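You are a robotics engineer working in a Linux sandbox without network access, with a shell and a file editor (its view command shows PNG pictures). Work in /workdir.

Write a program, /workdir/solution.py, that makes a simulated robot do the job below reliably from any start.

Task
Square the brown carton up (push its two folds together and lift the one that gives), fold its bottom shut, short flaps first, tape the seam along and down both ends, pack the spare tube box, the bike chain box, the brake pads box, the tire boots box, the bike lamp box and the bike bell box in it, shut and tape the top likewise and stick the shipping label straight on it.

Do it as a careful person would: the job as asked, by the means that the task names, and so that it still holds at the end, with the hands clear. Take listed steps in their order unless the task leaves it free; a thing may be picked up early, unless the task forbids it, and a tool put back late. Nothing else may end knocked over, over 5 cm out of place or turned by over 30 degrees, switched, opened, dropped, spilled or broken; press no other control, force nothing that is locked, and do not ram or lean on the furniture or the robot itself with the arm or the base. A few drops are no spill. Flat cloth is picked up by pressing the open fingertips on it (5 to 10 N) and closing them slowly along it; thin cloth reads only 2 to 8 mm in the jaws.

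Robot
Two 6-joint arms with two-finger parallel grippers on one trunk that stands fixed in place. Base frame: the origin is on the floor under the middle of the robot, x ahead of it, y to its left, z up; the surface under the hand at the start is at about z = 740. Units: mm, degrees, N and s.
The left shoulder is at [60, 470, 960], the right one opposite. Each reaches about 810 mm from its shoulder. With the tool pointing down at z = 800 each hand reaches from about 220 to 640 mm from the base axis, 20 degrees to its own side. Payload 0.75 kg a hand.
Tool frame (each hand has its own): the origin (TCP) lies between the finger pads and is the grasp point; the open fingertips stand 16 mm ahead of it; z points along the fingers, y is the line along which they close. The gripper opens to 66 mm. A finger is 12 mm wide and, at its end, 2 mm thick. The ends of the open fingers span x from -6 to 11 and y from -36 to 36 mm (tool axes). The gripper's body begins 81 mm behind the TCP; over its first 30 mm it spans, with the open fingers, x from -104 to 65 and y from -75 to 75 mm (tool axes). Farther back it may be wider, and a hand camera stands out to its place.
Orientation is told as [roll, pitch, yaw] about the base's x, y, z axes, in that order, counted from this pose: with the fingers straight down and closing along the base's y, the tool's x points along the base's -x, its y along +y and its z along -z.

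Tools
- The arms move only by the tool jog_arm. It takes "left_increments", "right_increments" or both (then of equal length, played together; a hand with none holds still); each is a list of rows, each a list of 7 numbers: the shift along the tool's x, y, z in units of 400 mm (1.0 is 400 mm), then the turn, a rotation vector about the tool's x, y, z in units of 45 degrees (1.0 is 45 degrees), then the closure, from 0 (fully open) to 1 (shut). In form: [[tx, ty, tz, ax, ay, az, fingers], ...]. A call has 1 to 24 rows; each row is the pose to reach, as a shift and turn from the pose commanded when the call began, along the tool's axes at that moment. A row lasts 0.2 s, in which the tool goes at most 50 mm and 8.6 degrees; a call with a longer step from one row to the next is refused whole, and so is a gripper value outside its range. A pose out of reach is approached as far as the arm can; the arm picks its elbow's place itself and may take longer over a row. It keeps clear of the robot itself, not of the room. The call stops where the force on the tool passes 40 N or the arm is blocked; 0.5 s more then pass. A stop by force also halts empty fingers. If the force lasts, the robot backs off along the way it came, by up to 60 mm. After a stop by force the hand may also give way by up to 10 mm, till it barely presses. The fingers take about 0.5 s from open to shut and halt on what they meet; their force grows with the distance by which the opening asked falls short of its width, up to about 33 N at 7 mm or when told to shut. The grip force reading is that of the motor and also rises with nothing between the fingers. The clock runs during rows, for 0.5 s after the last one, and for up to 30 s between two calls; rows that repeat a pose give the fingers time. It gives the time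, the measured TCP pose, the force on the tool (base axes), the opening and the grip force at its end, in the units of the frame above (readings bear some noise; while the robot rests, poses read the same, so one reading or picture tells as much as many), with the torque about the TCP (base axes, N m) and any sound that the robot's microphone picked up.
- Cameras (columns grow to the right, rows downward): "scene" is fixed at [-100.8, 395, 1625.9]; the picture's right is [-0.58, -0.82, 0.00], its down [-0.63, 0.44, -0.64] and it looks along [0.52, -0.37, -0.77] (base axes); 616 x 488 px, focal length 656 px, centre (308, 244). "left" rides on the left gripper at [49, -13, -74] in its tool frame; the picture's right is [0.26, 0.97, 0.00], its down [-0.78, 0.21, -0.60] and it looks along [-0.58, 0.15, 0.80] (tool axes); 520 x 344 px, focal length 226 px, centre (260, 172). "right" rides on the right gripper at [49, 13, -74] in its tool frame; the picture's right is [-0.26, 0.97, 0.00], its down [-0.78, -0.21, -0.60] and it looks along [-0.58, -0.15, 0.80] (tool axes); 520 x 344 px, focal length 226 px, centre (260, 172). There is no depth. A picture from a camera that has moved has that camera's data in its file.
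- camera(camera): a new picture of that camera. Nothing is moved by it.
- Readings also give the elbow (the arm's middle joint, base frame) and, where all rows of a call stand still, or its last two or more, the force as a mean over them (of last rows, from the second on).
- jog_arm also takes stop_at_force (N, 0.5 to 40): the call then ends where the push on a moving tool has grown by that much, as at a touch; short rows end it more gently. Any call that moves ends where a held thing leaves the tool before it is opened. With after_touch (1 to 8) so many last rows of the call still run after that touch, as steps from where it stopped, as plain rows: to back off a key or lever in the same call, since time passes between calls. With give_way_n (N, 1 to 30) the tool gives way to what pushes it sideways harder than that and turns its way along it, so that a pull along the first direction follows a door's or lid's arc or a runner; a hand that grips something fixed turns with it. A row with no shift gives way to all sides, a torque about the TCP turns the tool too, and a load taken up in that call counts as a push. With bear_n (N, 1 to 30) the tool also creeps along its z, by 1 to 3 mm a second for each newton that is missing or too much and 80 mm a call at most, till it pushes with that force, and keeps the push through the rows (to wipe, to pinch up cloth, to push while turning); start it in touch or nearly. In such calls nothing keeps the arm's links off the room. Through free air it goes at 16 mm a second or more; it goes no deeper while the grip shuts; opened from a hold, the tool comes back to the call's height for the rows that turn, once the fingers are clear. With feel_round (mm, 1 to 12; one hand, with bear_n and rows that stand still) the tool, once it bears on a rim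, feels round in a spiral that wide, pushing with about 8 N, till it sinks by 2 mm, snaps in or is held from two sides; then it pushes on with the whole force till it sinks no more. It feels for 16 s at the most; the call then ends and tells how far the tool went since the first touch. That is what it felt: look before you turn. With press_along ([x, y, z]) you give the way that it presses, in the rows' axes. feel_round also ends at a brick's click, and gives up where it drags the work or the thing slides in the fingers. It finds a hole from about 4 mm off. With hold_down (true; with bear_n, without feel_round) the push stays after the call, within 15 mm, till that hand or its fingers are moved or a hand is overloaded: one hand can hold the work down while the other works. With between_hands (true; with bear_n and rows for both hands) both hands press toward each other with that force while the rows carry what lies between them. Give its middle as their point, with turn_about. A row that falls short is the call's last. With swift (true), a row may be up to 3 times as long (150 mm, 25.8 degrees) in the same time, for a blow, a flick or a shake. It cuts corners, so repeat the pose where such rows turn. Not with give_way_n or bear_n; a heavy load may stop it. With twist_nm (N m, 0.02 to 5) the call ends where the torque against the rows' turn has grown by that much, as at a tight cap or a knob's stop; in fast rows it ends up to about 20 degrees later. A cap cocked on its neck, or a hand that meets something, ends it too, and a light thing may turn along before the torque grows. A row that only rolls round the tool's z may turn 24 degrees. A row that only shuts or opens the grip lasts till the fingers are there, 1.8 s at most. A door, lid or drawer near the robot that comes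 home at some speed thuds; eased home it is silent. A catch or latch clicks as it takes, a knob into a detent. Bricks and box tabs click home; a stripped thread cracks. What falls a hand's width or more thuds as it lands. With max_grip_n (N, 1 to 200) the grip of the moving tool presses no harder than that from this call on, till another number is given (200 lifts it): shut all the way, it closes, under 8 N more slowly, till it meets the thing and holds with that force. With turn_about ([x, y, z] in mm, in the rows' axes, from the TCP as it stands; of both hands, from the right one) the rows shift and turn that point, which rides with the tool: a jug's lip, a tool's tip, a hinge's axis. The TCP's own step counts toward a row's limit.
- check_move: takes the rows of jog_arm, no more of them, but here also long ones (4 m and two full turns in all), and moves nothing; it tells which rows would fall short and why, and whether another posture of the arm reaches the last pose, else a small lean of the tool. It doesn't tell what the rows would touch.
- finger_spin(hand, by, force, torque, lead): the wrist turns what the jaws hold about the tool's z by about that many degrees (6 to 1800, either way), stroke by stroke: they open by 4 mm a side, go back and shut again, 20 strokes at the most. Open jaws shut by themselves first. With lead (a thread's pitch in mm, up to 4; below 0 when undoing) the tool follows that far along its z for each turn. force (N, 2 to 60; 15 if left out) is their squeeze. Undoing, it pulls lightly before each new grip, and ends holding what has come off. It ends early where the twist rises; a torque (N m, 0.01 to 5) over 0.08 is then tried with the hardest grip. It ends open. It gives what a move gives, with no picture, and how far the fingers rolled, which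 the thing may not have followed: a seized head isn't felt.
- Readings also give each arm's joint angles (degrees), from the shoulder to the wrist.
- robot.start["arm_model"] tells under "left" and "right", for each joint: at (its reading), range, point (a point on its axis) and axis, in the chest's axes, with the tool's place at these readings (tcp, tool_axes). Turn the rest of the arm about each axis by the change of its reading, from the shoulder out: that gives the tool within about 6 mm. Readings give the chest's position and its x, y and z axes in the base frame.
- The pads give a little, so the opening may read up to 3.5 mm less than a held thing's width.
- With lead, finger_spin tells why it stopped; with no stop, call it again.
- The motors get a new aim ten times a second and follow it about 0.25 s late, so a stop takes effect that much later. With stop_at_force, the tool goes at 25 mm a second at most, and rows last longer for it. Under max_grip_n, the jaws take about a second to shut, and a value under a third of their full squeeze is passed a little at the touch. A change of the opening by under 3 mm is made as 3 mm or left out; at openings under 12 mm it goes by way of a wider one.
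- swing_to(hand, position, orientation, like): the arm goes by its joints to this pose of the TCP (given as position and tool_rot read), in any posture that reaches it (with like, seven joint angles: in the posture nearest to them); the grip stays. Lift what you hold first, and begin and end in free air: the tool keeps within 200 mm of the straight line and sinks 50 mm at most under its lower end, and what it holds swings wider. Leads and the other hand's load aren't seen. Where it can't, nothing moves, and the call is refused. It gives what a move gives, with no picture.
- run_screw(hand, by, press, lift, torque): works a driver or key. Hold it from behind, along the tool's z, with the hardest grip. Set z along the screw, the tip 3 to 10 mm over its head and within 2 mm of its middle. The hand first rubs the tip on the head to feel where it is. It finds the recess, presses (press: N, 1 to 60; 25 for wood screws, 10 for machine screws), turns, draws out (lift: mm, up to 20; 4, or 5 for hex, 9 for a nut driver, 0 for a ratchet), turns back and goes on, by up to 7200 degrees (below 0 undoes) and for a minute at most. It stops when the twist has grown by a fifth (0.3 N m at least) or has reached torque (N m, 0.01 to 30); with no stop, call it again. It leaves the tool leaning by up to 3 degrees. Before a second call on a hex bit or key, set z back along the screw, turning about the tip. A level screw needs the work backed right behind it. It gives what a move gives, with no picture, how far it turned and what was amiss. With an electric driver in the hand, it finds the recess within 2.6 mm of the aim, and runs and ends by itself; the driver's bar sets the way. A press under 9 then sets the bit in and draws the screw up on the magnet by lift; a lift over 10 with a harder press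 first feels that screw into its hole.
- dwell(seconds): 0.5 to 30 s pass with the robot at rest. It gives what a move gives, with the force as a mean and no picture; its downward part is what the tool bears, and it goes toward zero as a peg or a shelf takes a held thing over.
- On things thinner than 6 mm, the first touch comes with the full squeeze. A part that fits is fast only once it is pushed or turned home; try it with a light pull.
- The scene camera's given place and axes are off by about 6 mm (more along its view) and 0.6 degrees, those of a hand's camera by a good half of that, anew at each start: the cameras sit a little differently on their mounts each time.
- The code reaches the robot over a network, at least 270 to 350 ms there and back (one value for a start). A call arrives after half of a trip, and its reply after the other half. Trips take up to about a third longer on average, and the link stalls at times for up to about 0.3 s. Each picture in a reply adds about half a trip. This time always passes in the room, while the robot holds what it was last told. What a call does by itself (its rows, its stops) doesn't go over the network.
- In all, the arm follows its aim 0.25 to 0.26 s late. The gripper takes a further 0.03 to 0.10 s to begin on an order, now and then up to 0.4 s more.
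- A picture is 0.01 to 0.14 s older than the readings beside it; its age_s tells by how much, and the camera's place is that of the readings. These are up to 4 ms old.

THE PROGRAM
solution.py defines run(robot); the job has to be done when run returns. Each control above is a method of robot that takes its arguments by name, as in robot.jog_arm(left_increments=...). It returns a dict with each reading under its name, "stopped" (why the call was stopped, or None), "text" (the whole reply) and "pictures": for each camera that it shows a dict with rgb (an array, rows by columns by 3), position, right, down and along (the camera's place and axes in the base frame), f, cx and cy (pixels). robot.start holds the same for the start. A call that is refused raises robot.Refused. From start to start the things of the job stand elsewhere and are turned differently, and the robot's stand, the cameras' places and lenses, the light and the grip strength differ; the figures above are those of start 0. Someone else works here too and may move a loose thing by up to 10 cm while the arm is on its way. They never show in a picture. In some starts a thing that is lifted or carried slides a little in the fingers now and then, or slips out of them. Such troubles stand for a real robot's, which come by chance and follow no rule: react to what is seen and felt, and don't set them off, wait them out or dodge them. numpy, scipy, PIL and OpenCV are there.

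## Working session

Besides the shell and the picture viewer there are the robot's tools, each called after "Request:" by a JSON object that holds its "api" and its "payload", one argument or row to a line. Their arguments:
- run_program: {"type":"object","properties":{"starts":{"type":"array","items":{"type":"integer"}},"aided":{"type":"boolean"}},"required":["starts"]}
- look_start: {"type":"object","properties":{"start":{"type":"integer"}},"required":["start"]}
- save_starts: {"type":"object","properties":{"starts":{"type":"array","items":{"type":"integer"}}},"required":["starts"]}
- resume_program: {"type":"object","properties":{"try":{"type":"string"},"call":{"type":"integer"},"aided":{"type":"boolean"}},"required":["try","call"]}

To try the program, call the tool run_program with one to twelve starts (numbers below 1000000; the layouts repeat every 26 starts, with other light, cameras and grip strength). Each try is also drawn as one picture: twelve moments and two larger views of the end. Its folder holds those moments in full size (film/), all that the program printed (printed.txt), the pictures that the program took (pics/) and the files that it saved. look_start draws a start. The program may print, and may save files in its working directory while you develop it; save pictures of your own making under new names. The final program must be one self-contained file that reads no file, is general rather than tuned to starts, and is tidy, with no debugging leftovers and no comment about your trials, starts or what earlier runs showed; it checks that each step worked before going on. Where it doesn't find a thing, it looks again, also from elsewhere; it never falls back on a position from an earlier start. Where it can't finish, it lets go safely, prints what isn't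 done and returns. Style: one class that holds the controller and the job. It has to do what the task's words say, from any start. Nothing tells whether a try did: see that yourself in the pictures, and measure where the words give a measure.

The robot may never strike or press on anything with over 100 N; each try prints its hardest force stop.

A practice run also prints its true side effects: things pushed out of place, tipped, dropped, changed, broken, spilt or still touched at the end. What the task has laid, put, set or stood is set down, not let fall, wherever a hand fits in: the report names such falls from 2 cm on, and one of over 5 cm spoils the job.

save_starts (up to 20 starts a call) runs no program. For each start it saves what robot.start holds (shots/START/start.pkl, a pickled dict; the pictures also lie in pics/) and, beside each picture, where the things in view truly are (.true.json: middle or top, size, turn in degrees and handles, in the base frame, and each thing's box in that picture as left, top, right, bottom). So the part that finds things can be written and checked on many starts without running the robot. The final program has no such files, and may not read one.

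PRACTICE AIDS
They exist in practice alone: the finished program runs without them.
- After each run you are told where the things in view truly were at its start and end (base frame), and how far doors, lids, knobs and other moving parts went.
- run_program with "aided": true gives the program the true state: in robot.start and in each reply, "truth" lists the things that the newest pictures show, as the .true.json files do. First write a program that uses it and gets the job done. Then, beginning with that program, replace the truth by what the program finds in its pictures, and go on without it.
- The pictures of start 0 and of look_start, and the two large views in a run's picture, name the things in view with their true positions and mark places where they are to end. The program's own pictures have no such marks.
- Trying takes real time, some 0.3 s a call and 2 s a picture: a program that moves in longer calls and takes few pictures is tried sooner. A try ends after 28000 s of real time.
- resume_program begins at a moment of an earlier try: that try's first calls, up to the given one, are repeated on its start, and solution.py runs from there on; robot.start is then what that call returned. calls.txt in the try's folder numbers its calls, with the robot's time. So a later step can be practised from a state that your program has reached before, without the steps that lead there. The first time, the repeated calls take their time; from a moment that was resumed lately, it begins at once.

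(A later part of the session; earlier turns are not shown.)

```bash
cd /workdir && cat src/p0b_pic.py src/p2_see.py
```

```text
# ----------------------------------------------------------------------------------------------------- pictures

def corners(blocks):
    """Blocks as convex parts, each given by its corners."""
    return [place(T, half * list(itertools.product((-1, 1), repeat=3))) for T, half in blocks]


def flat_parts():
    """The flat carton about the middle of its lowest wall, with the bottom flaps toward -x."""
    parts = []
    for (a, b), (low, high), reach in (((115, -115), (2, 2), 131.3), ((115, -45), (6, 11.8), 127.5),
                                       ((-45, -275), (11.8, 11.8), 131.3), ((-115, -275), (2, 8.8), 127.5)):
        for x, inset in ((WALL / 2, -0.5), (reach, 3)):
            parts.append(np.array([[side * x, y, z + face] for side in (1, -1) for face in (1.5, -1.5)
                                   for y, z in ((a - inset, low), (b + inset, high))]))
    return parts


def carton_parts(carton, depth, angles):
    """The walls as a solid, and the upper flaps at these angles."""
    flaps = [flap_block(carton, out, angle) for out, angle in zip((Y, -Y, X, -X), angles)]
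    return corners([block(carton, [0, 0, -depth / 2], [2 * HALF_W, 2 * HALF_L, depth])] + flaps)


def gun_parts():
    """The gun's roll and its handle."""
    roll = [[35.5, 10, z] + 54.5 * rz(angle)[:, 0] for angle in range(0, 360, 15) for z in (-25, 25)]
    return [np.array(roll), *corners(gun_blocks(np.eye(4))[:1])]


def moved(T, x):
    """A level pose, shifted by x[0] and x[1] and turned by x[2]."""
    return T @ pose([x[0], x[1], 0], rz(x[2]))


def project(shot, eye, points):
    """The points' pixels; far outside the picture for those behind the camera."""
    local = (points - eye[:3, 3]) @ eye[:3, :3]
    return local[..., :2] / np.maximum(local[..., 2:], 0.01) * shot.f + shot.centre


def pick(picture, pixels, outside=0):
    columns, rows = np.moveaxis(np.rint(np.clip(pixels, -1, picture.shape[::-1])).astype(int), -1, 0)
    return np.pad(picture, (0, 1), constant_values=outside)[rows, columns]


def cast_votes(tints):
    """For each colour cast, how well it explains a picture that shows both table and card."""
    bins = np.r_[CASTS, CASTS[-1] + 0.01] - 0.005
    counts = [np.histogram2d(*(tints[::2, ::2].reshape(-1, 2) - known).T, bins)[0] for known in (TABLE_TINT, CARD_TINT)]
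    return np.sqrt(np.prod([cv2.GaussianBlur(count, (0, 0), 1.5) for count in counts], axis=0))


def painted(shot, paints):
    return np.any([(np.abs(wrap(shot.hue - hue)) < spread) & (least < shot.chroma) & (shot.chroma < most)
                   for hue, spread, least, most in map(PAINTS.get, paints)], axis=0)


def covered(shot, eye, parts, margin=2):
    """The pixels on which these convex parts lie."""
    mask = np.zeros(shot.rgb.shape[:2], np.uint8)
    for part in parts:
        if ((part - eye[:3, 3]) @ eye[:3, 2]).min() < 10:
            part = np.linspace(part[:, None], part, 12).reshape(-1, 3)
            part = part[(part - eye[:3, 3]) @ eye[:3, 2] > 10]
        if len(part):
            cv2.fillConvexPoly(mask, cv2.convexHull(project(shot, eye, part).astype(np.int32)), 1)
    return cv2.dilate(mask, np.ones((2 * margin + 1,) * 2)) > 0


def outline(shot, eye, parts):
    """The visible points of the parts' outline, as weights on all their corners, and its normals in the picture."""
    rays = np.vstack(parts) - eye[:3, 3]
    view = rays @ axes(rays.mean(0), eye[:3, 0] + 0.01)
    view = np.float32(view[:, :2] / view[:, 2:])
    cones, weights, normals, first, single = [], [], [], 0, np.eye(len(rays))
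    for part in parts:
        hull = first + cv2.convexHull(view[first:first + len(part)], returnPoints=False)[:, 0]
        planes = np.cross(rays[np.roll(hull, -1)], rays[hull])
        cones.append(planes / norm(planes, axis=1, keepdims=True))
        for a, b, plane in zip(hull, np.roll(hull, -1), cones[-1]):
            n = min(round(norm(view[a] - view[b]) * shot.f / 4), 20)
            weights += [single[a] + (single[b] - single[a]) * (k + 0.5) / n for k in range(n)]
            normals += [plane] * n
        first += len(part)
    weights, normals = np.reshape(weights, (-1, len(rays))), np.reshape(normals, (-1, 3))
    points = weights @ rays
    visible = ~pick(shot.hidden, project(shot, eye, points + eye[:3, 3]), True)
    for pixels, cone in itertools.product((0.3, 3), cones):
        beyond = points + normals * norm(points, axis=1, keepdims=True) * pixels / shot.f
        visible &= (beyond @ cone.T).max(1) > 0
    normals = normals[visible] @ eye[:3, :2]
    return weights[visible], normals / norm(normals, axis=1, keepdims=True)


def edges(shot, inside, pixels, normals, reach):
    """How far along each normal the region `inside` ends, to a fraction of a pixel; nan if not within reach."""
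    steps = np.arange(-reach - 5, reach + 5.1, 0.5)
    lines = np.float32(pixels[:, None] + normals[:, None] * steps[:, None])
    member = np.where(pick(shot.hidden, lines, True), np.nan, pick(inside, lines))
    drop = correlate1d(member, np.r_[[1] * 6, [0] * 5, [-1] * 6] / 6, mode='constant', cval=np.nan)
    drop = np.nan_to_num(drop) * (np.abs(steps) <= reach)
    drop = np.minimum(drop, correlate1d(drop, np.ones(7) / 7) + 0.2)
    rough = steps[(drop - 0.15 * np.abs(steps) / max(reach, 8)).argmax(1)]
    colours = cv2.remap(shot.rgb, lines, None, cv2.INTER_CUBIC)
    change = norm(correlate1d(colours, [-1, -1, 0, 1, 1], axis=1), axis=2) * np.exp(-(steps - rough[:, None]) ** 2 / 18)
    peak = change * (np.abs(steps - steps[change.argmax(1), None]) < 1.6)
    peak = np.maximum(peak - 0.5 * peak.max(1, keepdims=True), 1e-9)
    return np.where(drop.max(1) > 0.7, peak @ steps / peak.sum(1), np.nan)


def fit(shots, regions, scene, spread, reaches):
    """Lays a model's outline on the regions' edges. scene(x) gives its parts and the cameras' poses.

    Gives x, which is drawn toward 0 by its spread, and for each point of the outline whether an edge lies on it.
    """
    x = np.zeros(len(spread))
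    for reach in reaches:
        parts, eyes = scene(x)
        marks, missed = [], 0
        for i, (shot, inside, eye) in enumerate(zip(shots, regions, eyes)):
            weights, normals = outline(shot, eye, parts)
            if len(weights):
                pixels = project(shot, eye, weights @ np.vstack(parts))
                off = edges(shot, inside, pixels, normals, reach)
                found = ~np.isnan(off)
                marks.append((i, weights[found], normals[found], ((pixels * normals).sum(1) + off)[found]))
                missed += (~found).sum()

        def errors(x):
            parts, eyes = scene(x)
            points = np.vstack(parts)
            return np.concatenate([[]] + [(project(shots[i], eyes[i], weights @ points) * normals).sum(1) - at
                                          for i, weights, normals, at in marks])

        start = errors(x)
        slopes = np.array([errors(x + step) - start for step in 0.01 * np.eye(len(x))]).T / 0.01
        prior, step = np.diag(1 / np.square(spread)), np.zeros(len(x))
        for scale in np.geomspace(reach, reach / 6, 8):
            weighted = slopes.T / (1 + ((start + slopes @ step) / scale) ** 2)
            step = -np.linalg.solve(weighted @ slopes + prior, weighted @ start + prior @ x)
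        x = x + step
    return x, np.r_[np.abs(errors(x)) < 1.3, np.zeros(missed)]


def search(shots, eyes, charts, parts, height, near=None):
    """The level pose at this height where the parts lie on the charts' highest values and their surroundings don't."""
    chance = np.random.default_rng(0)
    inner = np.vstack([chance.dirichlet([1.6 / len(part)] * len(part), 90 // len(parts)) @ part for part in parts])
    low, high = np.vstack(parts).min(0), np.vstack(parts).max(0)
    ring = shell((low[0] - 8, high[0] + 8), (low[1] - 8, high[1] + 8), (-99, 99), (high - low).max() / 8)[:, :2]
    ring = np.unique(ring[((ring < low[:2] - 7) | (ring > high[:2] + 7)).any(1)], axis=0)
    points = np.vstack([inner, np.insert(ring, 2, high[2], axis=1)])
    weights = np.r_[np.full(len(inner), 1 / len(inner)), np.full(len(ring), -0.5 / len(ring))]
    seeds = []
    for shot, eye, chart in zip(shots, eyes, charts):
        rays = np.insert((np.argwhere(chart > 0)[:, ::-1] - shot.centre) / shot.f, 2, 1, axis=1) @ eye[:3, :3].T
        rays = rays[rays[:, 2] < -0.2]
        seeds.append(eye[:2, 3] + rays[:, :2] / rays[:, 2:] * (height + (low[2] + high[2]) / 2 - eye[2, 3]))
    seeds = np.vstack(seeds)
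    seeds = seeds[(np.abs(seeds - [520, 0]) < [350, 640]).all(1)]
    if near is not None:
        seeds = seeds[norm(seeds - near[:2, 3], axis=1) < 130 + norm(high - low) / 2]
    if len(seeds) < 20:
        return None
    yaws = chance.uniform(-180, 180, 2500)
    spots = chance.choice(seeds, len(yaws)) @ [1, 1j]
    spots -= chance.choice(inner[:, :2], len(yaws)) @ [1, 1j] * np.exp(1j * np.radians(yaws))
    tries = np.c_[spots.real, spots.imag, yaws]
    for scatter in (0.1, 0.06, 0.03, 0.015, 0.01):
        flat = (tries[:, :2] @ [1, 1j])[:, None] + np.outer(np.exp(1j * np.radians(tries[:, 2])), points[:, :2] @ [1, 1j])
        cloud = np.stack(np.broadcast_arrays(flat.real, flat.imag, height + points[:, 2]), axis=-1)
        score = sum(pick(chart, project(shot, eye, cloud)) @ weights for shot, eye, chart in zip(shots, eyes, charts))
        best = tries[np.argsort(-score)[:30]]
        noise = chance.normal(0, scatter, (600, 3)) * [norm(high - low), norm(high - low), 150]
        tries = np.vstack([best, np.repeat(best, 20, axis=0) + noise])
    return pose([*best[0, :2], height], rz(best[0, 2]))



    # -------------------------------------------------------------------------------------------------- seeing

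    def shoot(self, camera):
        """A new picture with its colours balanced on table and card, and with what the arms hide in it."""
        picture = self.call('camera', camera=camera)['pictures'][camera]
        shot = SimpleNamespace(camera=camera, rgb=np.float32(picture['rgb']), f=picture['f'],
                               centre=np.array([picture['cx'], picture['cy']]) - 0.5,
                               told=pose(picture['position'], axes(picture['along'], picture['right'])),
                               joints={hand: self.joints(hand) for hand in HANDS})
        logs = np.log(cv2.GaussianBlur(shot.rgb, (0, 0), 0.8) + 4)
        tints = logs[..., ::2] - logs[..., 1:2]
        self.casts[camera] = self.casts.get(camera, 0) + cast_votes(tints)
        cast = CASTS[list(np.unravel_index(self.casts[camera].argmax(), self.casts[camera].shape))]
        tints = (tints - cast) @ [1, 1j]
        shot.hue, shot.chroma = np.angle(tints, deg=True), np.abs(tints)
        shot.chroma[logs.max(2) < np.where(shot.chroma < 0.13, 5.05, 3.6)] = -1
        table = painted(shot, ['table'])
        light = logs[..., 1] - np.median(np.r_[logs[table, 1], 5])
        shot.chroma[table & (light > 0.36)], shot.chroma[table & (light < -0.8)] = 0.5, -1
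        shot.hidden = np.zeros(shot.hue.shape, bool)
        for hand in HANDS:
            if hand == camera:
                fingers = [place(self.read_pose(hand), finger) for finger in finger_parts(self.gap(hand))]
                shot.hidden |= covered(shot, shot.told, fingers, 2)
            else:
                arm = corners(arm_blocks(hand, shot.joints[hand] + self.arms[hand].offset))
                shot.hidden |= covered(shot, self.eye(shot), arm, 5)
        dark = np.uint8(logs.max(2) < 4.1)
        shot.hidden |= cv2.dilate(dark & cv2.dilate(np.uint8(shot.hidden), np.ones((21, 21))), np.ones((3, 3))) > 0
        return shot

    def eye(self, shot):
        """Where the camera truly was."""
        mount = self.mounts[shot.camera]
        eye = shot.told @ pose(mount[:3], rot(mount[3:]))
        if shot.camera not in HANDS:
            return eye
        hand, q = shot.camera, shot.joints[shot.camera]
        return forward(hand, q + self.arms[hand].offset) @ inv(forward(hand, q)) @ eye

    def watch(self):
        """Shots of the middle of the table from all cameras."""
        self.park()
        return [self.shoot(camera) for camera in (*HANDS, 'scene')]

    def calibrate(self, shots):
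        """Finds the errors of the joints and of the cameras' mounts from the flat carton's outline in all shots."""
        parts, before = flat_parts(), {hand: arm.offset for hand, arm in self.arms.items()}
        regions = [~painted(shot, ['table']) for shot in shots]
        charts = [~shot.hidden * (1.0 * painted(shot, ['card']) - ~region) for shot, region in zip(shots, regions)]
        flat = search(shots, [self.eye(shot) for shot in shots], charts, parts, TABLE)
        if flat is None:
            return False
        flat = flat if flat[0, 0] > 0 else moved(flat, [0, -160, 180])

        def scene(x):
            self.arms['left'].offset, self.arms['right'].offset, *mounts = np.split(x[3:], 5)
            self.mounts = dict(zip(self.mounts, mounts))
            return [place(moved(flat, x), part) for part in parts], [self.eye(shot) for shot in shots]

        spread = [50, 50, 20] + [1, 0.4, 0.4, 2.5, 1.5, 3.5] * 2 + [2, 2, 2, 0.3, 0.3, 0.3] * 2 + [4, 4, 8, 0.5, 0.5, 0.5]
        x, hits = fit(shots, regions, scene, spread, (30, 30, 24, 16, 10, 6, 4, 3))
        for hand, arm in self.arms.items():
            arm.q = arm.q + arm.offset - before[hand]
        self.set_flat(moved(flat, x))
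        return hits.sum() > max(500, len(hits) / 2)

    def locate(self, shots, parts, paints, height, near=None, mixed=False, without=(), least=0.3):
        """The level pose of a thing of this shape and colour; None unless that share of its outline is seen there.

        A mixed thing has other colours as well, and its outline is told from the table alone. The things named in
        `without` are not looked at.
        """
        eyes = [self.eye(shot) for shot in shots]
        others = corners([b for name in without for b in self.things.get(name, [])])
        own = [painted(shot, paints) for shot in shots]
        regions = [~painted(shot, ['table']) if mixed else binary_closing(mask, iterations=2) | mask
                   for shot, mask in zip(shots, own)]
        charts = [np.where(shot.hidden | covered(shot, eye, others), 0, 1.0 * mask - ~region)
                  for shot, eye, mask, region in zip(shots, eyes, own, regions)]
        best, most = None, 0
        for attempt in range(near is None, 4):
            rough = search(shots, eyes, charts, parts, height, near) if attempt else near
            if rough is None:
                break

            def scene(x):
                return [place(moved(rough, x), part) for part in parts], eyes

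            x, hits = fit(shots, regions, scene, [20, 20, 10], (12, 8, 5, 3, 3))
            share = hits.sum() / (len(hits) + 10)
            masks = [covered(shot, eye, scene(x)[0]) & (chart > 0) for shot, eye, chart in zip(shots, eyes, charts)]
            merit = share ** 2 * (sum(mask.sum() for mask in masks) - 20)
            self.note_fit(attempt, share, x)
            if share > least and merit > most:
                best, most = moved(rough, x), merit
                if share > least + 0.25:
                    break
            if attempt:
                charts = [chart - mask for chart, mask in zip(charts, masks)]
        return best

    def set_flat(self, flat):
        self.flat, self.things['flat'] = flat, [block(flat, [0, -80, 6], [262, 390, 13])]

    def see_flat(self, shots):
        flat = self.locate(shots, flat_parts(), ['card'], TABLE, self.flat, mixed=True)
        if flat is not None:
            self.set_flat(flat if flat[0, 0] > 0 else moved(flat, [0, -160, 180]))
        return flat is not None

    def see_carton(self, shots):
        """Notes where the erected carton is, how far its walls are out of square and how its upper flaps stand."""
        angles = np.repeat([self.short, self.long], 2)
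        level = pose([*place(self.carton, -WALL / 2 * Z)[:2], TABLE])
        local, eyes = inv(level) @ self.carton, [self.eye(shot) for shot in shots]
        found = self.locate(shots, carton_parts(local, self.depth, angles), CARD, TABLE, level, without=['gun'], least=0.1)
        if found is None:
            return False
        found = moved(found, [0, 0, 180 * (found[0, 0] < 0)])

        def scene(x):
            skewed = moved(found, x) @ local @ pose([0, 0, 0], np.eye(3) + np.outer(Y, X) * math.radians(x[3]))
            return carton_parts(skewed, self.depth, angles + x[4:]), eyes

        regions = [binary_closing(painted(shot, CARD), iterations=2) for shot in shots]
        x, hits = fit(shots, regions, scene, [20, 20, 10, 2, 6, 6, 6, 6], (14, 10, 6, 4, 3))
        self.note_fit('carton', hits.mean(), x)
        if hits.sum() < 0.35 * (len(hits) + 20):
            return False
        self.skew, self.flaps = x[3], angles + x[4:]
        self.set_carton(moved(found, x) @ local, *self.flaps.reshape(2, 2).mean(1))
        return True

    def see_box(self, name, shots):
        others = [other for other in self.things if other in (*BOXES, *CARTON, 'flat', 'gun') and other != name]
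        box = self.locate(shots, corners([block(np.eye(4), [0, 0, 0], BOXES[name])]), [BOX_PAINTS[name]],
                          TABLE + BOXES[name][2] / 2, self.boxes.get(name), mixed=True, without=others)
        if box is not None:
            self.set_box(name, box)
        return box is not None

    def see_gun(self, shots):
        gun = self.locate(shots, gun_parts(), ['red', 'orange'], GUN_Z, self.gun)
        if gun is not None:
            self.gun, self.things['gun'] = gun, gun_blocks(gun)
        return gun is not None

    def see_label(self, shots):
        label = self.locate(shots, corners([block(np.eye(4), [0, 0, 0], [*LABEL, 0.4])]), ['white'], LABEL_Z, self.label,
                            without=['back', 'drop'] * (self.label is None))
        if label is not None:
            self.label = moved(label, [0, 0, 180 * (label[0, 0] < 0)])
            self.things['feeder'] = [block(self.label, [26, 0, -38], [120, 118, 75])]
            self.things['label'] = [block(self.label, [0, 0, 0], [*LABEL, 2])]
        return label is not None

    def find(self, what, see, hand, shots):
        """Looks for a thing in the shots, and then from other places over the hand's side of the table."""
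        spots = [(x, y * SIDE[hand], TABLE) for x, y in ((450, 250), (450, 0), (600, 400), (380, 450))]
        while not see(shots):
            if not spots:
                raise RuntimeError(f'the {what} is not to be seen')
            with contextlib.suppress(RuntimeError):
                sights = [[x, y, -1] for x in (0, 0.4) for y in (-0.4, 0, 0.4)]
                shots = shots[-2:] + [self.face(hand, np.array(spots.pop(0)), sights, 430)]

    def find_carton(self):
        """Looks for the carton, flat or erected, and gives its pose."""
        self.find('carton', self.see_flat if self.carton is None else self.see_carton, 'left', self.watch())
        return self.flat if self.carton is None else self.carton

    def carton_stays(self):
        """Whether the scene camera plainly shows the carton where it was."""
        shot, erected = self.shoot('scene'), self.carton is not None
        parts = (carton_parts(self.carton, self.depth, np.repeat([self.short, self.long], 2)) if erected
                 else [place(self.flat, part) for part in flat_parts()])
        x, hits = fit([shot], [painted(shot, CARD)], lambda x: ([part + [*x, 0] for part in parts], [self.eye(shot)]),
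                      [10, 10], (5, 3))
        self.note_fit('stays', hits.sum() / (len(hits) + 20), np.r_[x, len(hits)])
        return hits.sum() > 0.4 * (len(hits) + 20) and norm(x) < 6

    def map_table(self, shots):
        """Finds the table's near edge, and takes all that hides it at the back or ends it at the right as in the way."""
        xs, ys = np.arange(180, 950, 5.0), np.arange(-750, 750, 5.0)
        grid = np.stack(np.meshgrid(xs, ys, [TABLE], indexing='ij'), axis=-1)[:, :, 0]
        bare = np.any([pick(binary_erosion(painted(shot, ['table']) & ~shot.hidden), project(shot, self.eye(shot), grid))
                       for shot in shots], axis=0)
        bare = binary_opening(bare, np.ones((3, 3)))
        self.edge, end = xs[bare.mean(1) > 0.35][0] + 3, ys[bare.mean(0) > 0.25][0]
        self.things['wall'] = [block(np.eye(4), [500, end - 50, 1000], [2000, 100, 2000])]
        self.things['drop'] = [block(np.eye(4), [self.edge - 200, 0, TABLE - 1], [400, 2000, 1])]
        for T, half in self.world('table', 'platform', 'wall', 'drop', 'back'):
            bare |= (np.abs(place(inv(T), grid)) < half + 25)[..., :2].all(2)
        self.things['back'] = []
        for strip in np.split(np.arange(len(ys)), 15):
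            back = np.percentile([xs[bare[:, i]][-1] if bare[:, i].sum() > 50 else xs[-1] for i in strip], 15)
            self.things['back'] += [block(np.eye(4), [back + lean + 200, ys[strip].mean(), TABLE], [400, 100, 2 * height])
                                    for lean, height in ((0, 140), (50, 275))]

    def survey(self):
        """Looks the table over with both hands, learns the arms' errors and finds all things."""
        self.things['back'] = [block(np.eye(4), *shape) for shape in (([600, 0, TABLE], [800, 1600, 220]),
                               ([800, 0, TABLE], [400, 1600, 560]), ([500, -650, 1000], [1000, 100, 2000]))]
        for _ in range(3):
            before, views = self.watch(), {hand: [] for hand in HANDS}
            for hand in HANDS:
                for q in SURVEY:
                    self.travel(hand, q)
                    views[hand].append(self.shoot(hand))
                self.park(hand)
            after = self.watch()
            if self.calibrate(before + views['left'] + views['right'] + after) and self.see_flat(before):
                first = self.flat
                if self.see_flat(after) and alike(first, self.flat, 4, 1.5):
                    break
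        else:
            raise RuntimeError('the flat carton is not to be seen')
        shots = views['left'] + views['right'] + after
        self.map_table(shots)
        left, right = (views[hand][-2:] + after for hand in HANDS)
        self.find('tape gun', self.see_gun, 'right', right)
        self.find('label', self.see_label, 'right', right)
        for name in BOXES:
            self.find(name, functools.partial(self.see_box, name), 'left', left)
        self.map_table(shots)
```

```bash
cd /workdir && sed -n 1,300p src/p3_job.py
```

```text
    # ----------------------------------------------------------------------------------------- handling the carton

    def set_carton(self, carton, short=0, long=0, shut_below=None):
        """Notes the carton's pose and the angles of its upper flaps."""
        self.carton, self.short, self.long = carton, short, long
        if shut_below is not None:
            self.depth = WALL + (4 if shut_below else FLAP)
        self.things['walls'] = wall_blocks(carton, self.depth)
        self.things['short flaps'] = [flap_block(carton, out, short) for out in (Y, -Y)]
        self.things['long flaps'] = [flap_block(carton, out, long) for out in (X, -X)]

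    def sides(self, axis):
        """Which of the carton's two sides along this axis each hand takes."""
        left = axis if (self.carton[:3, :3] @ axis)[1] > 0 else -axis
        return {'left': left, 'right': -left}

    def approach(self, planner, closure):
        """Brings both hands up to the carton by planner()'s plans; anew, if it has been moved meanwhile."""
        certain = False
        for _ in range(5):
            plans, was = planner(), self.flat if self.carton is None else self.carton
            self.set_grip(closure)
            self.both(plans)
            if certain or self.carton_stays():
                return plans
            certain = alike(was, self.find_carton(), 6, 3)
        raise RuntimeError('the carton does not stay in its place')

    def plan_carry(self, frames, axis, depth, along=0):
        plans, carton = {}, [b for name in CARTON for b in self.things[name]]
        for hand, out in self.sides(axis).items():
            ways, aside = {}, along * (out @ axis)
            for swing, flip in itertools.product(range(-180, 180, 15), (1, -1)):
                stops = [(frames[0], 30), *((frame, 0) for frame in frames), (frames[-1], 30)]
                grip = on_wall(frames[0], out, depth, swing, flip, 0, aside)
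                if grip[2, 2] < 0.1 and distance(place(grip, hand_shape(hand, 0, 25)), carton) > 1:
                    ways[swing, flip] = [on_wall(frame, out, depth, swing, flip, off, aside) for frame, off in stops]
            plans[hand] = self.plan(hand, ways, self.world(*CARTON))
            plans[hand].frames, plans[hand].out = frames, out
        return plans

    def carry(self, planner, force):
        """Squeezes the carton between the fingertips and takes it through the frames that planner() has chosen."""
        plans = self.approach(planner, 1)
        frames = plans['left'].frames

        def squeeze(frame, newtons):
            return {hand: -newtons * frame[:3, :3] @ plan.out for hand, plan in plans.items()}

        self.go({hand: plan.path[1] for hand, plan in plans.items()}, speed=6)
        self.go(push=squeeze(frames[0], force), rows=3)
        self.go({hand: plan.path[2:-1] for hand, plan in plans.items()}, speed=12, rate=4,
                push=squeeze(frames[-1], force), hold=2)
        self.go(push=squeeze(frames[-1], 0), rows=3)
        self.go({hand: plan.path[-1] for hand, plan in plans.items()}, speed=10)
        self.set_carton(frames[-1], self.short, self.long)

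    def plan_slide(self, x, y, yaw):
        """The longest part of the way to that place that one easy grip can do."""
        now = self.carton
        goal = pose([x, y, now[2, 3]], rz(wrap(yaw - yaw_of(now), 180)) @ now[:3, :3])
        options = []
        for part, along in itertools.product((1, 0.7, 0.45), (0, 30, -30)):
            frames = [blend(self.carton, goal, u) for u in np.linspace(0, part, 6)]
            for axis in (X, Y):
                if abs((frames[3][:3, :3] @ axis)[1]) > 0.45:
                    with contextlib.suppress(RuntimeError):
                        plans = self.plan_carry(frames, axis, 40, along)
                        options.append((min(plan.score for plan in plans.values()), plans))
                        if options[-1][0] > 6:
                            return plans
        if not options:
            raise RuntimeError('the hands find no grip to slide the carton')
        return max(options, key=lambda option: option[0])[1]

    def slide_to(self, y, yaw, force=4):
        """Slides the standing carton to a place at the station."""
        for _ in range(7):
            if norm(self.carton[:2, 3] - [self.station, y]) < 16 and abs(wrap(yaw - yaw_of(self.carton), 180)) < 6:
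                return
            self.carry(lambda: self.plan_slide(self.station, y, yaw), force)
            self.find_carton()
        raise RuntimeError('the carton does not slide to its place')

    def plan_tip(self, y, depth):
        """To lift the carton by its ends, at its centre of mass, tip it forward by a quarter turn and set it down."""
        now = self.carton
        middle = place(now, -depth * Z)
        corners = shell((-HALF_W, HALF_W), (-HALF_L, HALF_L), (-self.depth, self.rise()), 300)
        about = now[:3, :3] @ self.sides(Y)['left']
        turned = [turn(now, rot(about * angle), middle) for angle in np.linspace(0, 90, 10)]
        sunk = [TABLE - place(frame, corners)[:, 2].min() for frame in turned]
        over = np.array([self.station, y, middle[2]]) - middle
        frames = [now] + [shift(frame, over * i / 9 + Z * (max(sunk) + 12)) for i, frame in enumerate(turned)]
        frames.append(shift(turned[-1], over + Z * sunk[-1]))
        return self.plan_carry(frames, Y, depth)

    def turn_over(self):
        self.carry(lambda: self.plan_tip(-13, 62), 10)
        self.find_carton()
        self.carry(lambda: self.plan_tip(-13, 62), 10)
        self.set_carton(self.carton @ pose(-WALL * Z, ry(180)), 0, 0, shut_below=True)
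        self.find_carton()

    def plan_splay(self):
        plans = {}

        def pinch(out, angle, reach, side, flip):
            return flap_frame(self.carton, out, angle) @ pose([reach, 0, 0], rz(side) @ axes(-X, flip * Y))

        for hand, out in self.sides(X).items():
            marks = [(self.long, 125), *((a, 70) for a in np.linspace(self.long, -80, 8)), (-48, 70), (-48, 115)]
            ways = {way: [pinch(out, *mark, *way) for mark in marks]
                    for way in itertools.product((0, -15, 15, -30, 30), (1, -1))}
            plans[hand] = self.plan(hand, ways, self.world('long flaps'), 40)
        return plans

    def splay(self):
        """Pinches the long flaps by their edges and bends them out till they stay so, to give the hand room."""
        plans = self.approach(self.plan_splay, 0.4)
        self.go({hand: plan.path[1] for hand, plan in plans.items()}, 8)
        self.go(grip={hand: 1 for hand in HANDS}, hold=4)
        for i in range(2, 9):
            self.go({hand: plan.path[i] for hand, plan in plans.items()}, 6, 3)
        self.wait(30)
        self.go({hand: plan.path[-2] for hand, plan in plans.items()}, 6, 3)
        self.go(grip={hand: 0.4 for hand in HANDS}, hold=3)
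        self.go({hand: plan.path[-1] for hand, plan in plans.items()}, 8)
        self.set_carton(self.carton, self.short, -46)
        self.find_carton()

    def rise(self):
        """How far the upper flaps stand over the rim."""
        return max(3, FLAP * cos_sin(min(self.short, self.long))[0])

    def plan_drag(self):
        """To drag the flat carton to where the fingers have most room beside its folds."""
        blocks = self.world('table', 'flat', 'drop', 'back', 'wall')
        fingers = np.vstack([place(T, hand_shape(hand, 0, 0)) for _, *shape in ((0, 2, 0, 0, (29, 26), 8), *SQUARING[:7:2])
                             for hand, T in on_folds(np.eye(4), *shape).items()])
        fingers, sheet = fingers[fingers[:, 2] < 90], shell((-131, 131), (-275, 115), (0, 12), 26)

        def merit(goal):
            way = min(distance(place(frame, sheet), blocks) for frame in between(self.flat, goal, 4))
            return (min(distance(place(goal, fingers), blocks), 18) + 2 * min(way, 5) - abs(yaw_of(goal)) / 3
                    - norm(goal[:2, 3] - [self.station, 35]) / 20)

        goal = max((pose([self.station + x, y, TABLE], rz(yaw)) for x in range(-15, 46, 15) for y in range(-20, 81, 8)
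                    for yaw in range(-15, 16, 5)), key=merit)
        frames, plans = [self.flat, *between(self.flat, goal, 4)], {}
        for hand, y in (('left', 60), ('right', -110)):
            ways = {}
            for yaw, tilt, flip in itertools.product(range(-60, 61, 20), (10, 45), (1, -1)):
                on = touching(np.array([0, y, 10]), Z, chisel(rz(yaw) @ Y * -SIDE[hand], tilt, flip))
                ways[yaw, tilt, flip] = [shift(frames[0] @ on, 40 * Z), *(f @ on for f in frames), shift(goal @ on, 40 * Z)]
            plans[hand] = self.plan(hand, ways, self.world('flat'))
            plans[hand].goal, plans[hand].needed = goal, merit(self.flat) < merit(goal) - 9
        return plans

    def make_room(self):
        """Drags the flat carton under the fingertips till its folds lie free and square to the robot."""
        for _ in range(4):
            if not self.plan_drag()['left'].needed:
                return
            plans = self.approach(self.plan_drag, 1)
            self.go({hand: plan.path[1] for hand, plan in plans.items()}, 6)
            self.go(push={hand: -7 * Z for hand in HANDS}, rows=3)
            self.go({hand: plan.path[2:-1] for hand, plan in plans.items()}, 6, 2,
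                    push={hand: 3 * unit(plan.path[-1][:3, 3] - plan.path[0][:3, 3]) - 7 * Z for hand, plan in plans.items()})
            self.go(push={hand: np.zeros(3) for hand in HANDS}, rows=3)
            self.go({hand: plan.path[-1] for hand, plan in plans.items()}, 10)
            self.set_flat(plans['left'].goal)
            self.find_carton()

    def square_up(self):
        """Pushes the folds together, lifts the right one, and bends the walls past square till they stay square."""
        def planner():
            near, last = on_folds(self.flat, 2, off=8), on_folds(self.flat, 90, 0, 70, (47, 55))
            return {hand: self.plan(hand, {0: [shift(near[hand], 70 * Z), near[hand], last[hand]]}, [], least=-10)
                    for hand in HANDS}

        def move(force, *shape, speed=8):
            goal = on_folds(self.flat, *shape)
            line = unit(place(goal['left'], TIP) - place(goal['right'], TIP))
            self.go(goal, speed, 3, push={'left': -force * line, 'right': force * line})
            tips = [place(self.where(hand), TIP) - place(goal[hand], TIP) for hand in HANDS]
            return (tips[0] - tips[1]) @ line

        self.approach(planner, 1)
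        flat, along, near = self.flat, self.flat[:3, 1], on_folds(self.flat, 2, off=8)
        self.go({hand: shift(near[hand], 20 * Z) for hand in HANDS}, 15)
        self.go(near, 6)
        self.go(on_folds(flat, 2), 3)
        for force in (8, 13, 17):
            self.go(on_folds(flat, 2), push={'left': -force * along, 'right': force * along}, rows=3)
            self.go(on_folds(flat, 5), rows=3)
        self.go(on_folds(flat, 14), 4)
        self.note_fit('span', move(8, 25), [move(*stage) for stage in SQUARING])
        self.wait(30)
        for opened, rocked, tilt in ((125, 28, 55), (110, 13, 55), (100, 4, 51), (90, 0, 47), (75, 0, 47)):
            move(0, opened, rocked, 70, (tilt, 55))
        self.go({'left': [shift(self.aim('left'), 12 * along), shift(self.aim('left'), 30 * along + 100 * Z)],
                 'right': shift(self.aim('right'), -25 * along + 40 * Z)}, 12)
        del self.things['flat']
        self.set_carton(flat @ pose([-WALL / 2, -70, HALF_W], axes(-X, Z)), 0, 0, shut_below=False)
        self.find_carton()

    def plan_fold(self, hand, out, marks):
        """marks: the flap's angle, the inner finger's distance from the hinge, the hand's tilt, gap and stand-off."""
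        inward, ways = -self.carton[:3, :3] @ out, {}
        for side, flip in itertools.product((-32, -24, -16, -8, 0, 8, 16, 24, 32), (1, -1)):
            ways[side, flip] = []
            for angle, reach, tilt, gap, off in marks:
                flap, R = flap_frame(self.carton, out, angle), chisel(inward, tilt, flip) @ ry(side)
                T = touching(place(flap, [reach, 0, 1.5]), flap[:3, 2], R, off)
                ways[side, flip].append(T @ pose([0, -flip * gap / 2, 0]))
        return self.plan(hand, ways, self.world('walls', 'short flaps', *(['long flaps'] if out[0] else [])))

    def fold(self, axis, last):
        """Folds a pair of flaps in and holds them; the short ones go far in, so that they stay under the long ones.

        While the creases are stiff the hands are open: their lower fingers keep the carton between them.
        """
        short = axis is Y
        first = min(self.short if short else self.long, 30)
        marks = [(angle, 70 + min(angle, 0) / 5, np.interp(angle, [-50, 0, 45], [82, 68, 44]), 64, off)
                 for angle, off in ((first, 45), (first, 4), *((a, 0) for a in (-30, -10, 10, 20, 32, 45) if a > first))]
        shut = len(marks)
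        for angle in (*range(45, last - 4, 15), last):
            reach = np.interp(angle, [60, 120], [68, 38])
            marks.append((angle, reach, np.interp(angle, [45, 90, 130, 160], [43, 30, 12, -8]) if short else 45, 0, 0))
        plans = self.approach(lambda: {hand: self.plan_fold(hand, out, marks) for hand, out in self.sides(axis).items()}, 0)
        sides = self.sides(axis)
        self.go({hand: plan.path[1] for hand, plan in plans.items()}, 10)
        for i, (angle, reach, *_) in enumerate(marks[2:], 2):
            force = 1000 * np.interp(angle, [-30, 10, 30, 60], [0.1, 0.25, 0.25, 0.2]) / reach
            if i == shut:
                self.go(grip={hand: 1 for hand in HANDS})
            self.go({hand: plan.path[i] for hand, plan in plans.items()}, 6,
                    push={hand: -force * flap_frame(self.carton, out, angle)[:3, 2] for hand, out in sides.items()})
        self.wait(30)
        self.go({hand: plan.path[-2:shut - 1:-1] for hand, plan in plans.items()}, 8,
                push={hand: np.zeros(3) for hand in HANDS})
        self.go({hand: self.aim(hand) @ pose([0, 0, -70]) for hand in HANDS}, 15)
        self.set_carton(self.carton, 100, self.long if short else 52)
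        self.find_carton()

    # ------------------------------------------------------------------------------------------------- packing

    def set_box(self, name, box):
        self.boxes[name], self.things[name] = box, [block(box, [0, 0, 0], BOXES[name])]

    def plan_box(self, name, goal, over):
        """The grip that suits both the box where it lies and its goal: the plans for taking it and setting it down."""
        length, width, height = BOXES[name]
        blocks, options = self.world(name, 'table'), []
        for lean, along in itertools.product((0, 8, 14, 20, 26, 35, 45), (0, length / 10, length / 5)):
            c, s = cos_sin(lean)
            grip = tip_at([along + 4 * c, 0, height / 2 - min(height - 9, 20)], axes([s, 0, -c], -X))
            grips = {end: self.boxes[name] @ pose([0, 0, 0], rz(end)) @ grip for end in (0, 180)}
            try:
                put = self.plan('left', {0: [shift(goal @ grip, over * Z), goal @ grip]}, blocks, width + 8, 12)
                take = self.plan('left', {end: [shift(T, 90 * Z + 25 * T[:3, 0]), T] for end, T in grips.items()}, blocks, 66, 12)
            except RuntimeError:
                continue
            options.append((min(put.score, take.score) - along / 3, take, put))
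        if not options:
            raise RuntimeError(f'there is no way to move the {name}')
        return max(options, key=lambda option: option[0])

    def hover(self, name, goal, over):
        """Brings the open hand over the box and looks at it from there. Gives the plans for moving it."""
        see = functools.partial(self.see_box, name)
        for _ in range(4):
            was, (_, take, put) = self.boxes[name], self.plan_box(name, goal, over)
            self.set_grip(0, 'left')
            self.travel('left', take.q)
            self.find(name, see, 'left', [self.shoot('left')])
            if alike(was, self.boxes[name], 8, 5):
                take.path = [self.boxes[name] @ inv(was) @ T for T in take.path]
                self.travel('left', take.q)
                return take, put
        raise RuntimeError(f'the {name} does not stay in its place')

    def move_box(self, name, goal, over):
        arm, width, (take, put) = self.arms['left'], BOXES[name][1], self.hover(name, goal, over)

        def check():
            if abs(self.gap('left') + 1 - width) > 5:
                raise RuntimeError(f'the {name} is not in the fingers')

        self.go({'left': shift(take.path[1], 35 * Z)}, 20)
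        self.go({'left': take.path[1]}, 6, hold=1)
        self.go(grip={'left': 1}, hold=7, max_grip_n=12)
        held = inv(self.where('left')) @ self.boxes[name]
        try:
            check()
            arm.cargo, arm.load = place(held, shell(*np.outer(BOXES[name], [-0.5, 0.5]), 20)), (0.12, held[:3, 3])
            del self.things[name]
            self.go({'left': shift(take.path[1], 90 * Z)}, 12)
```

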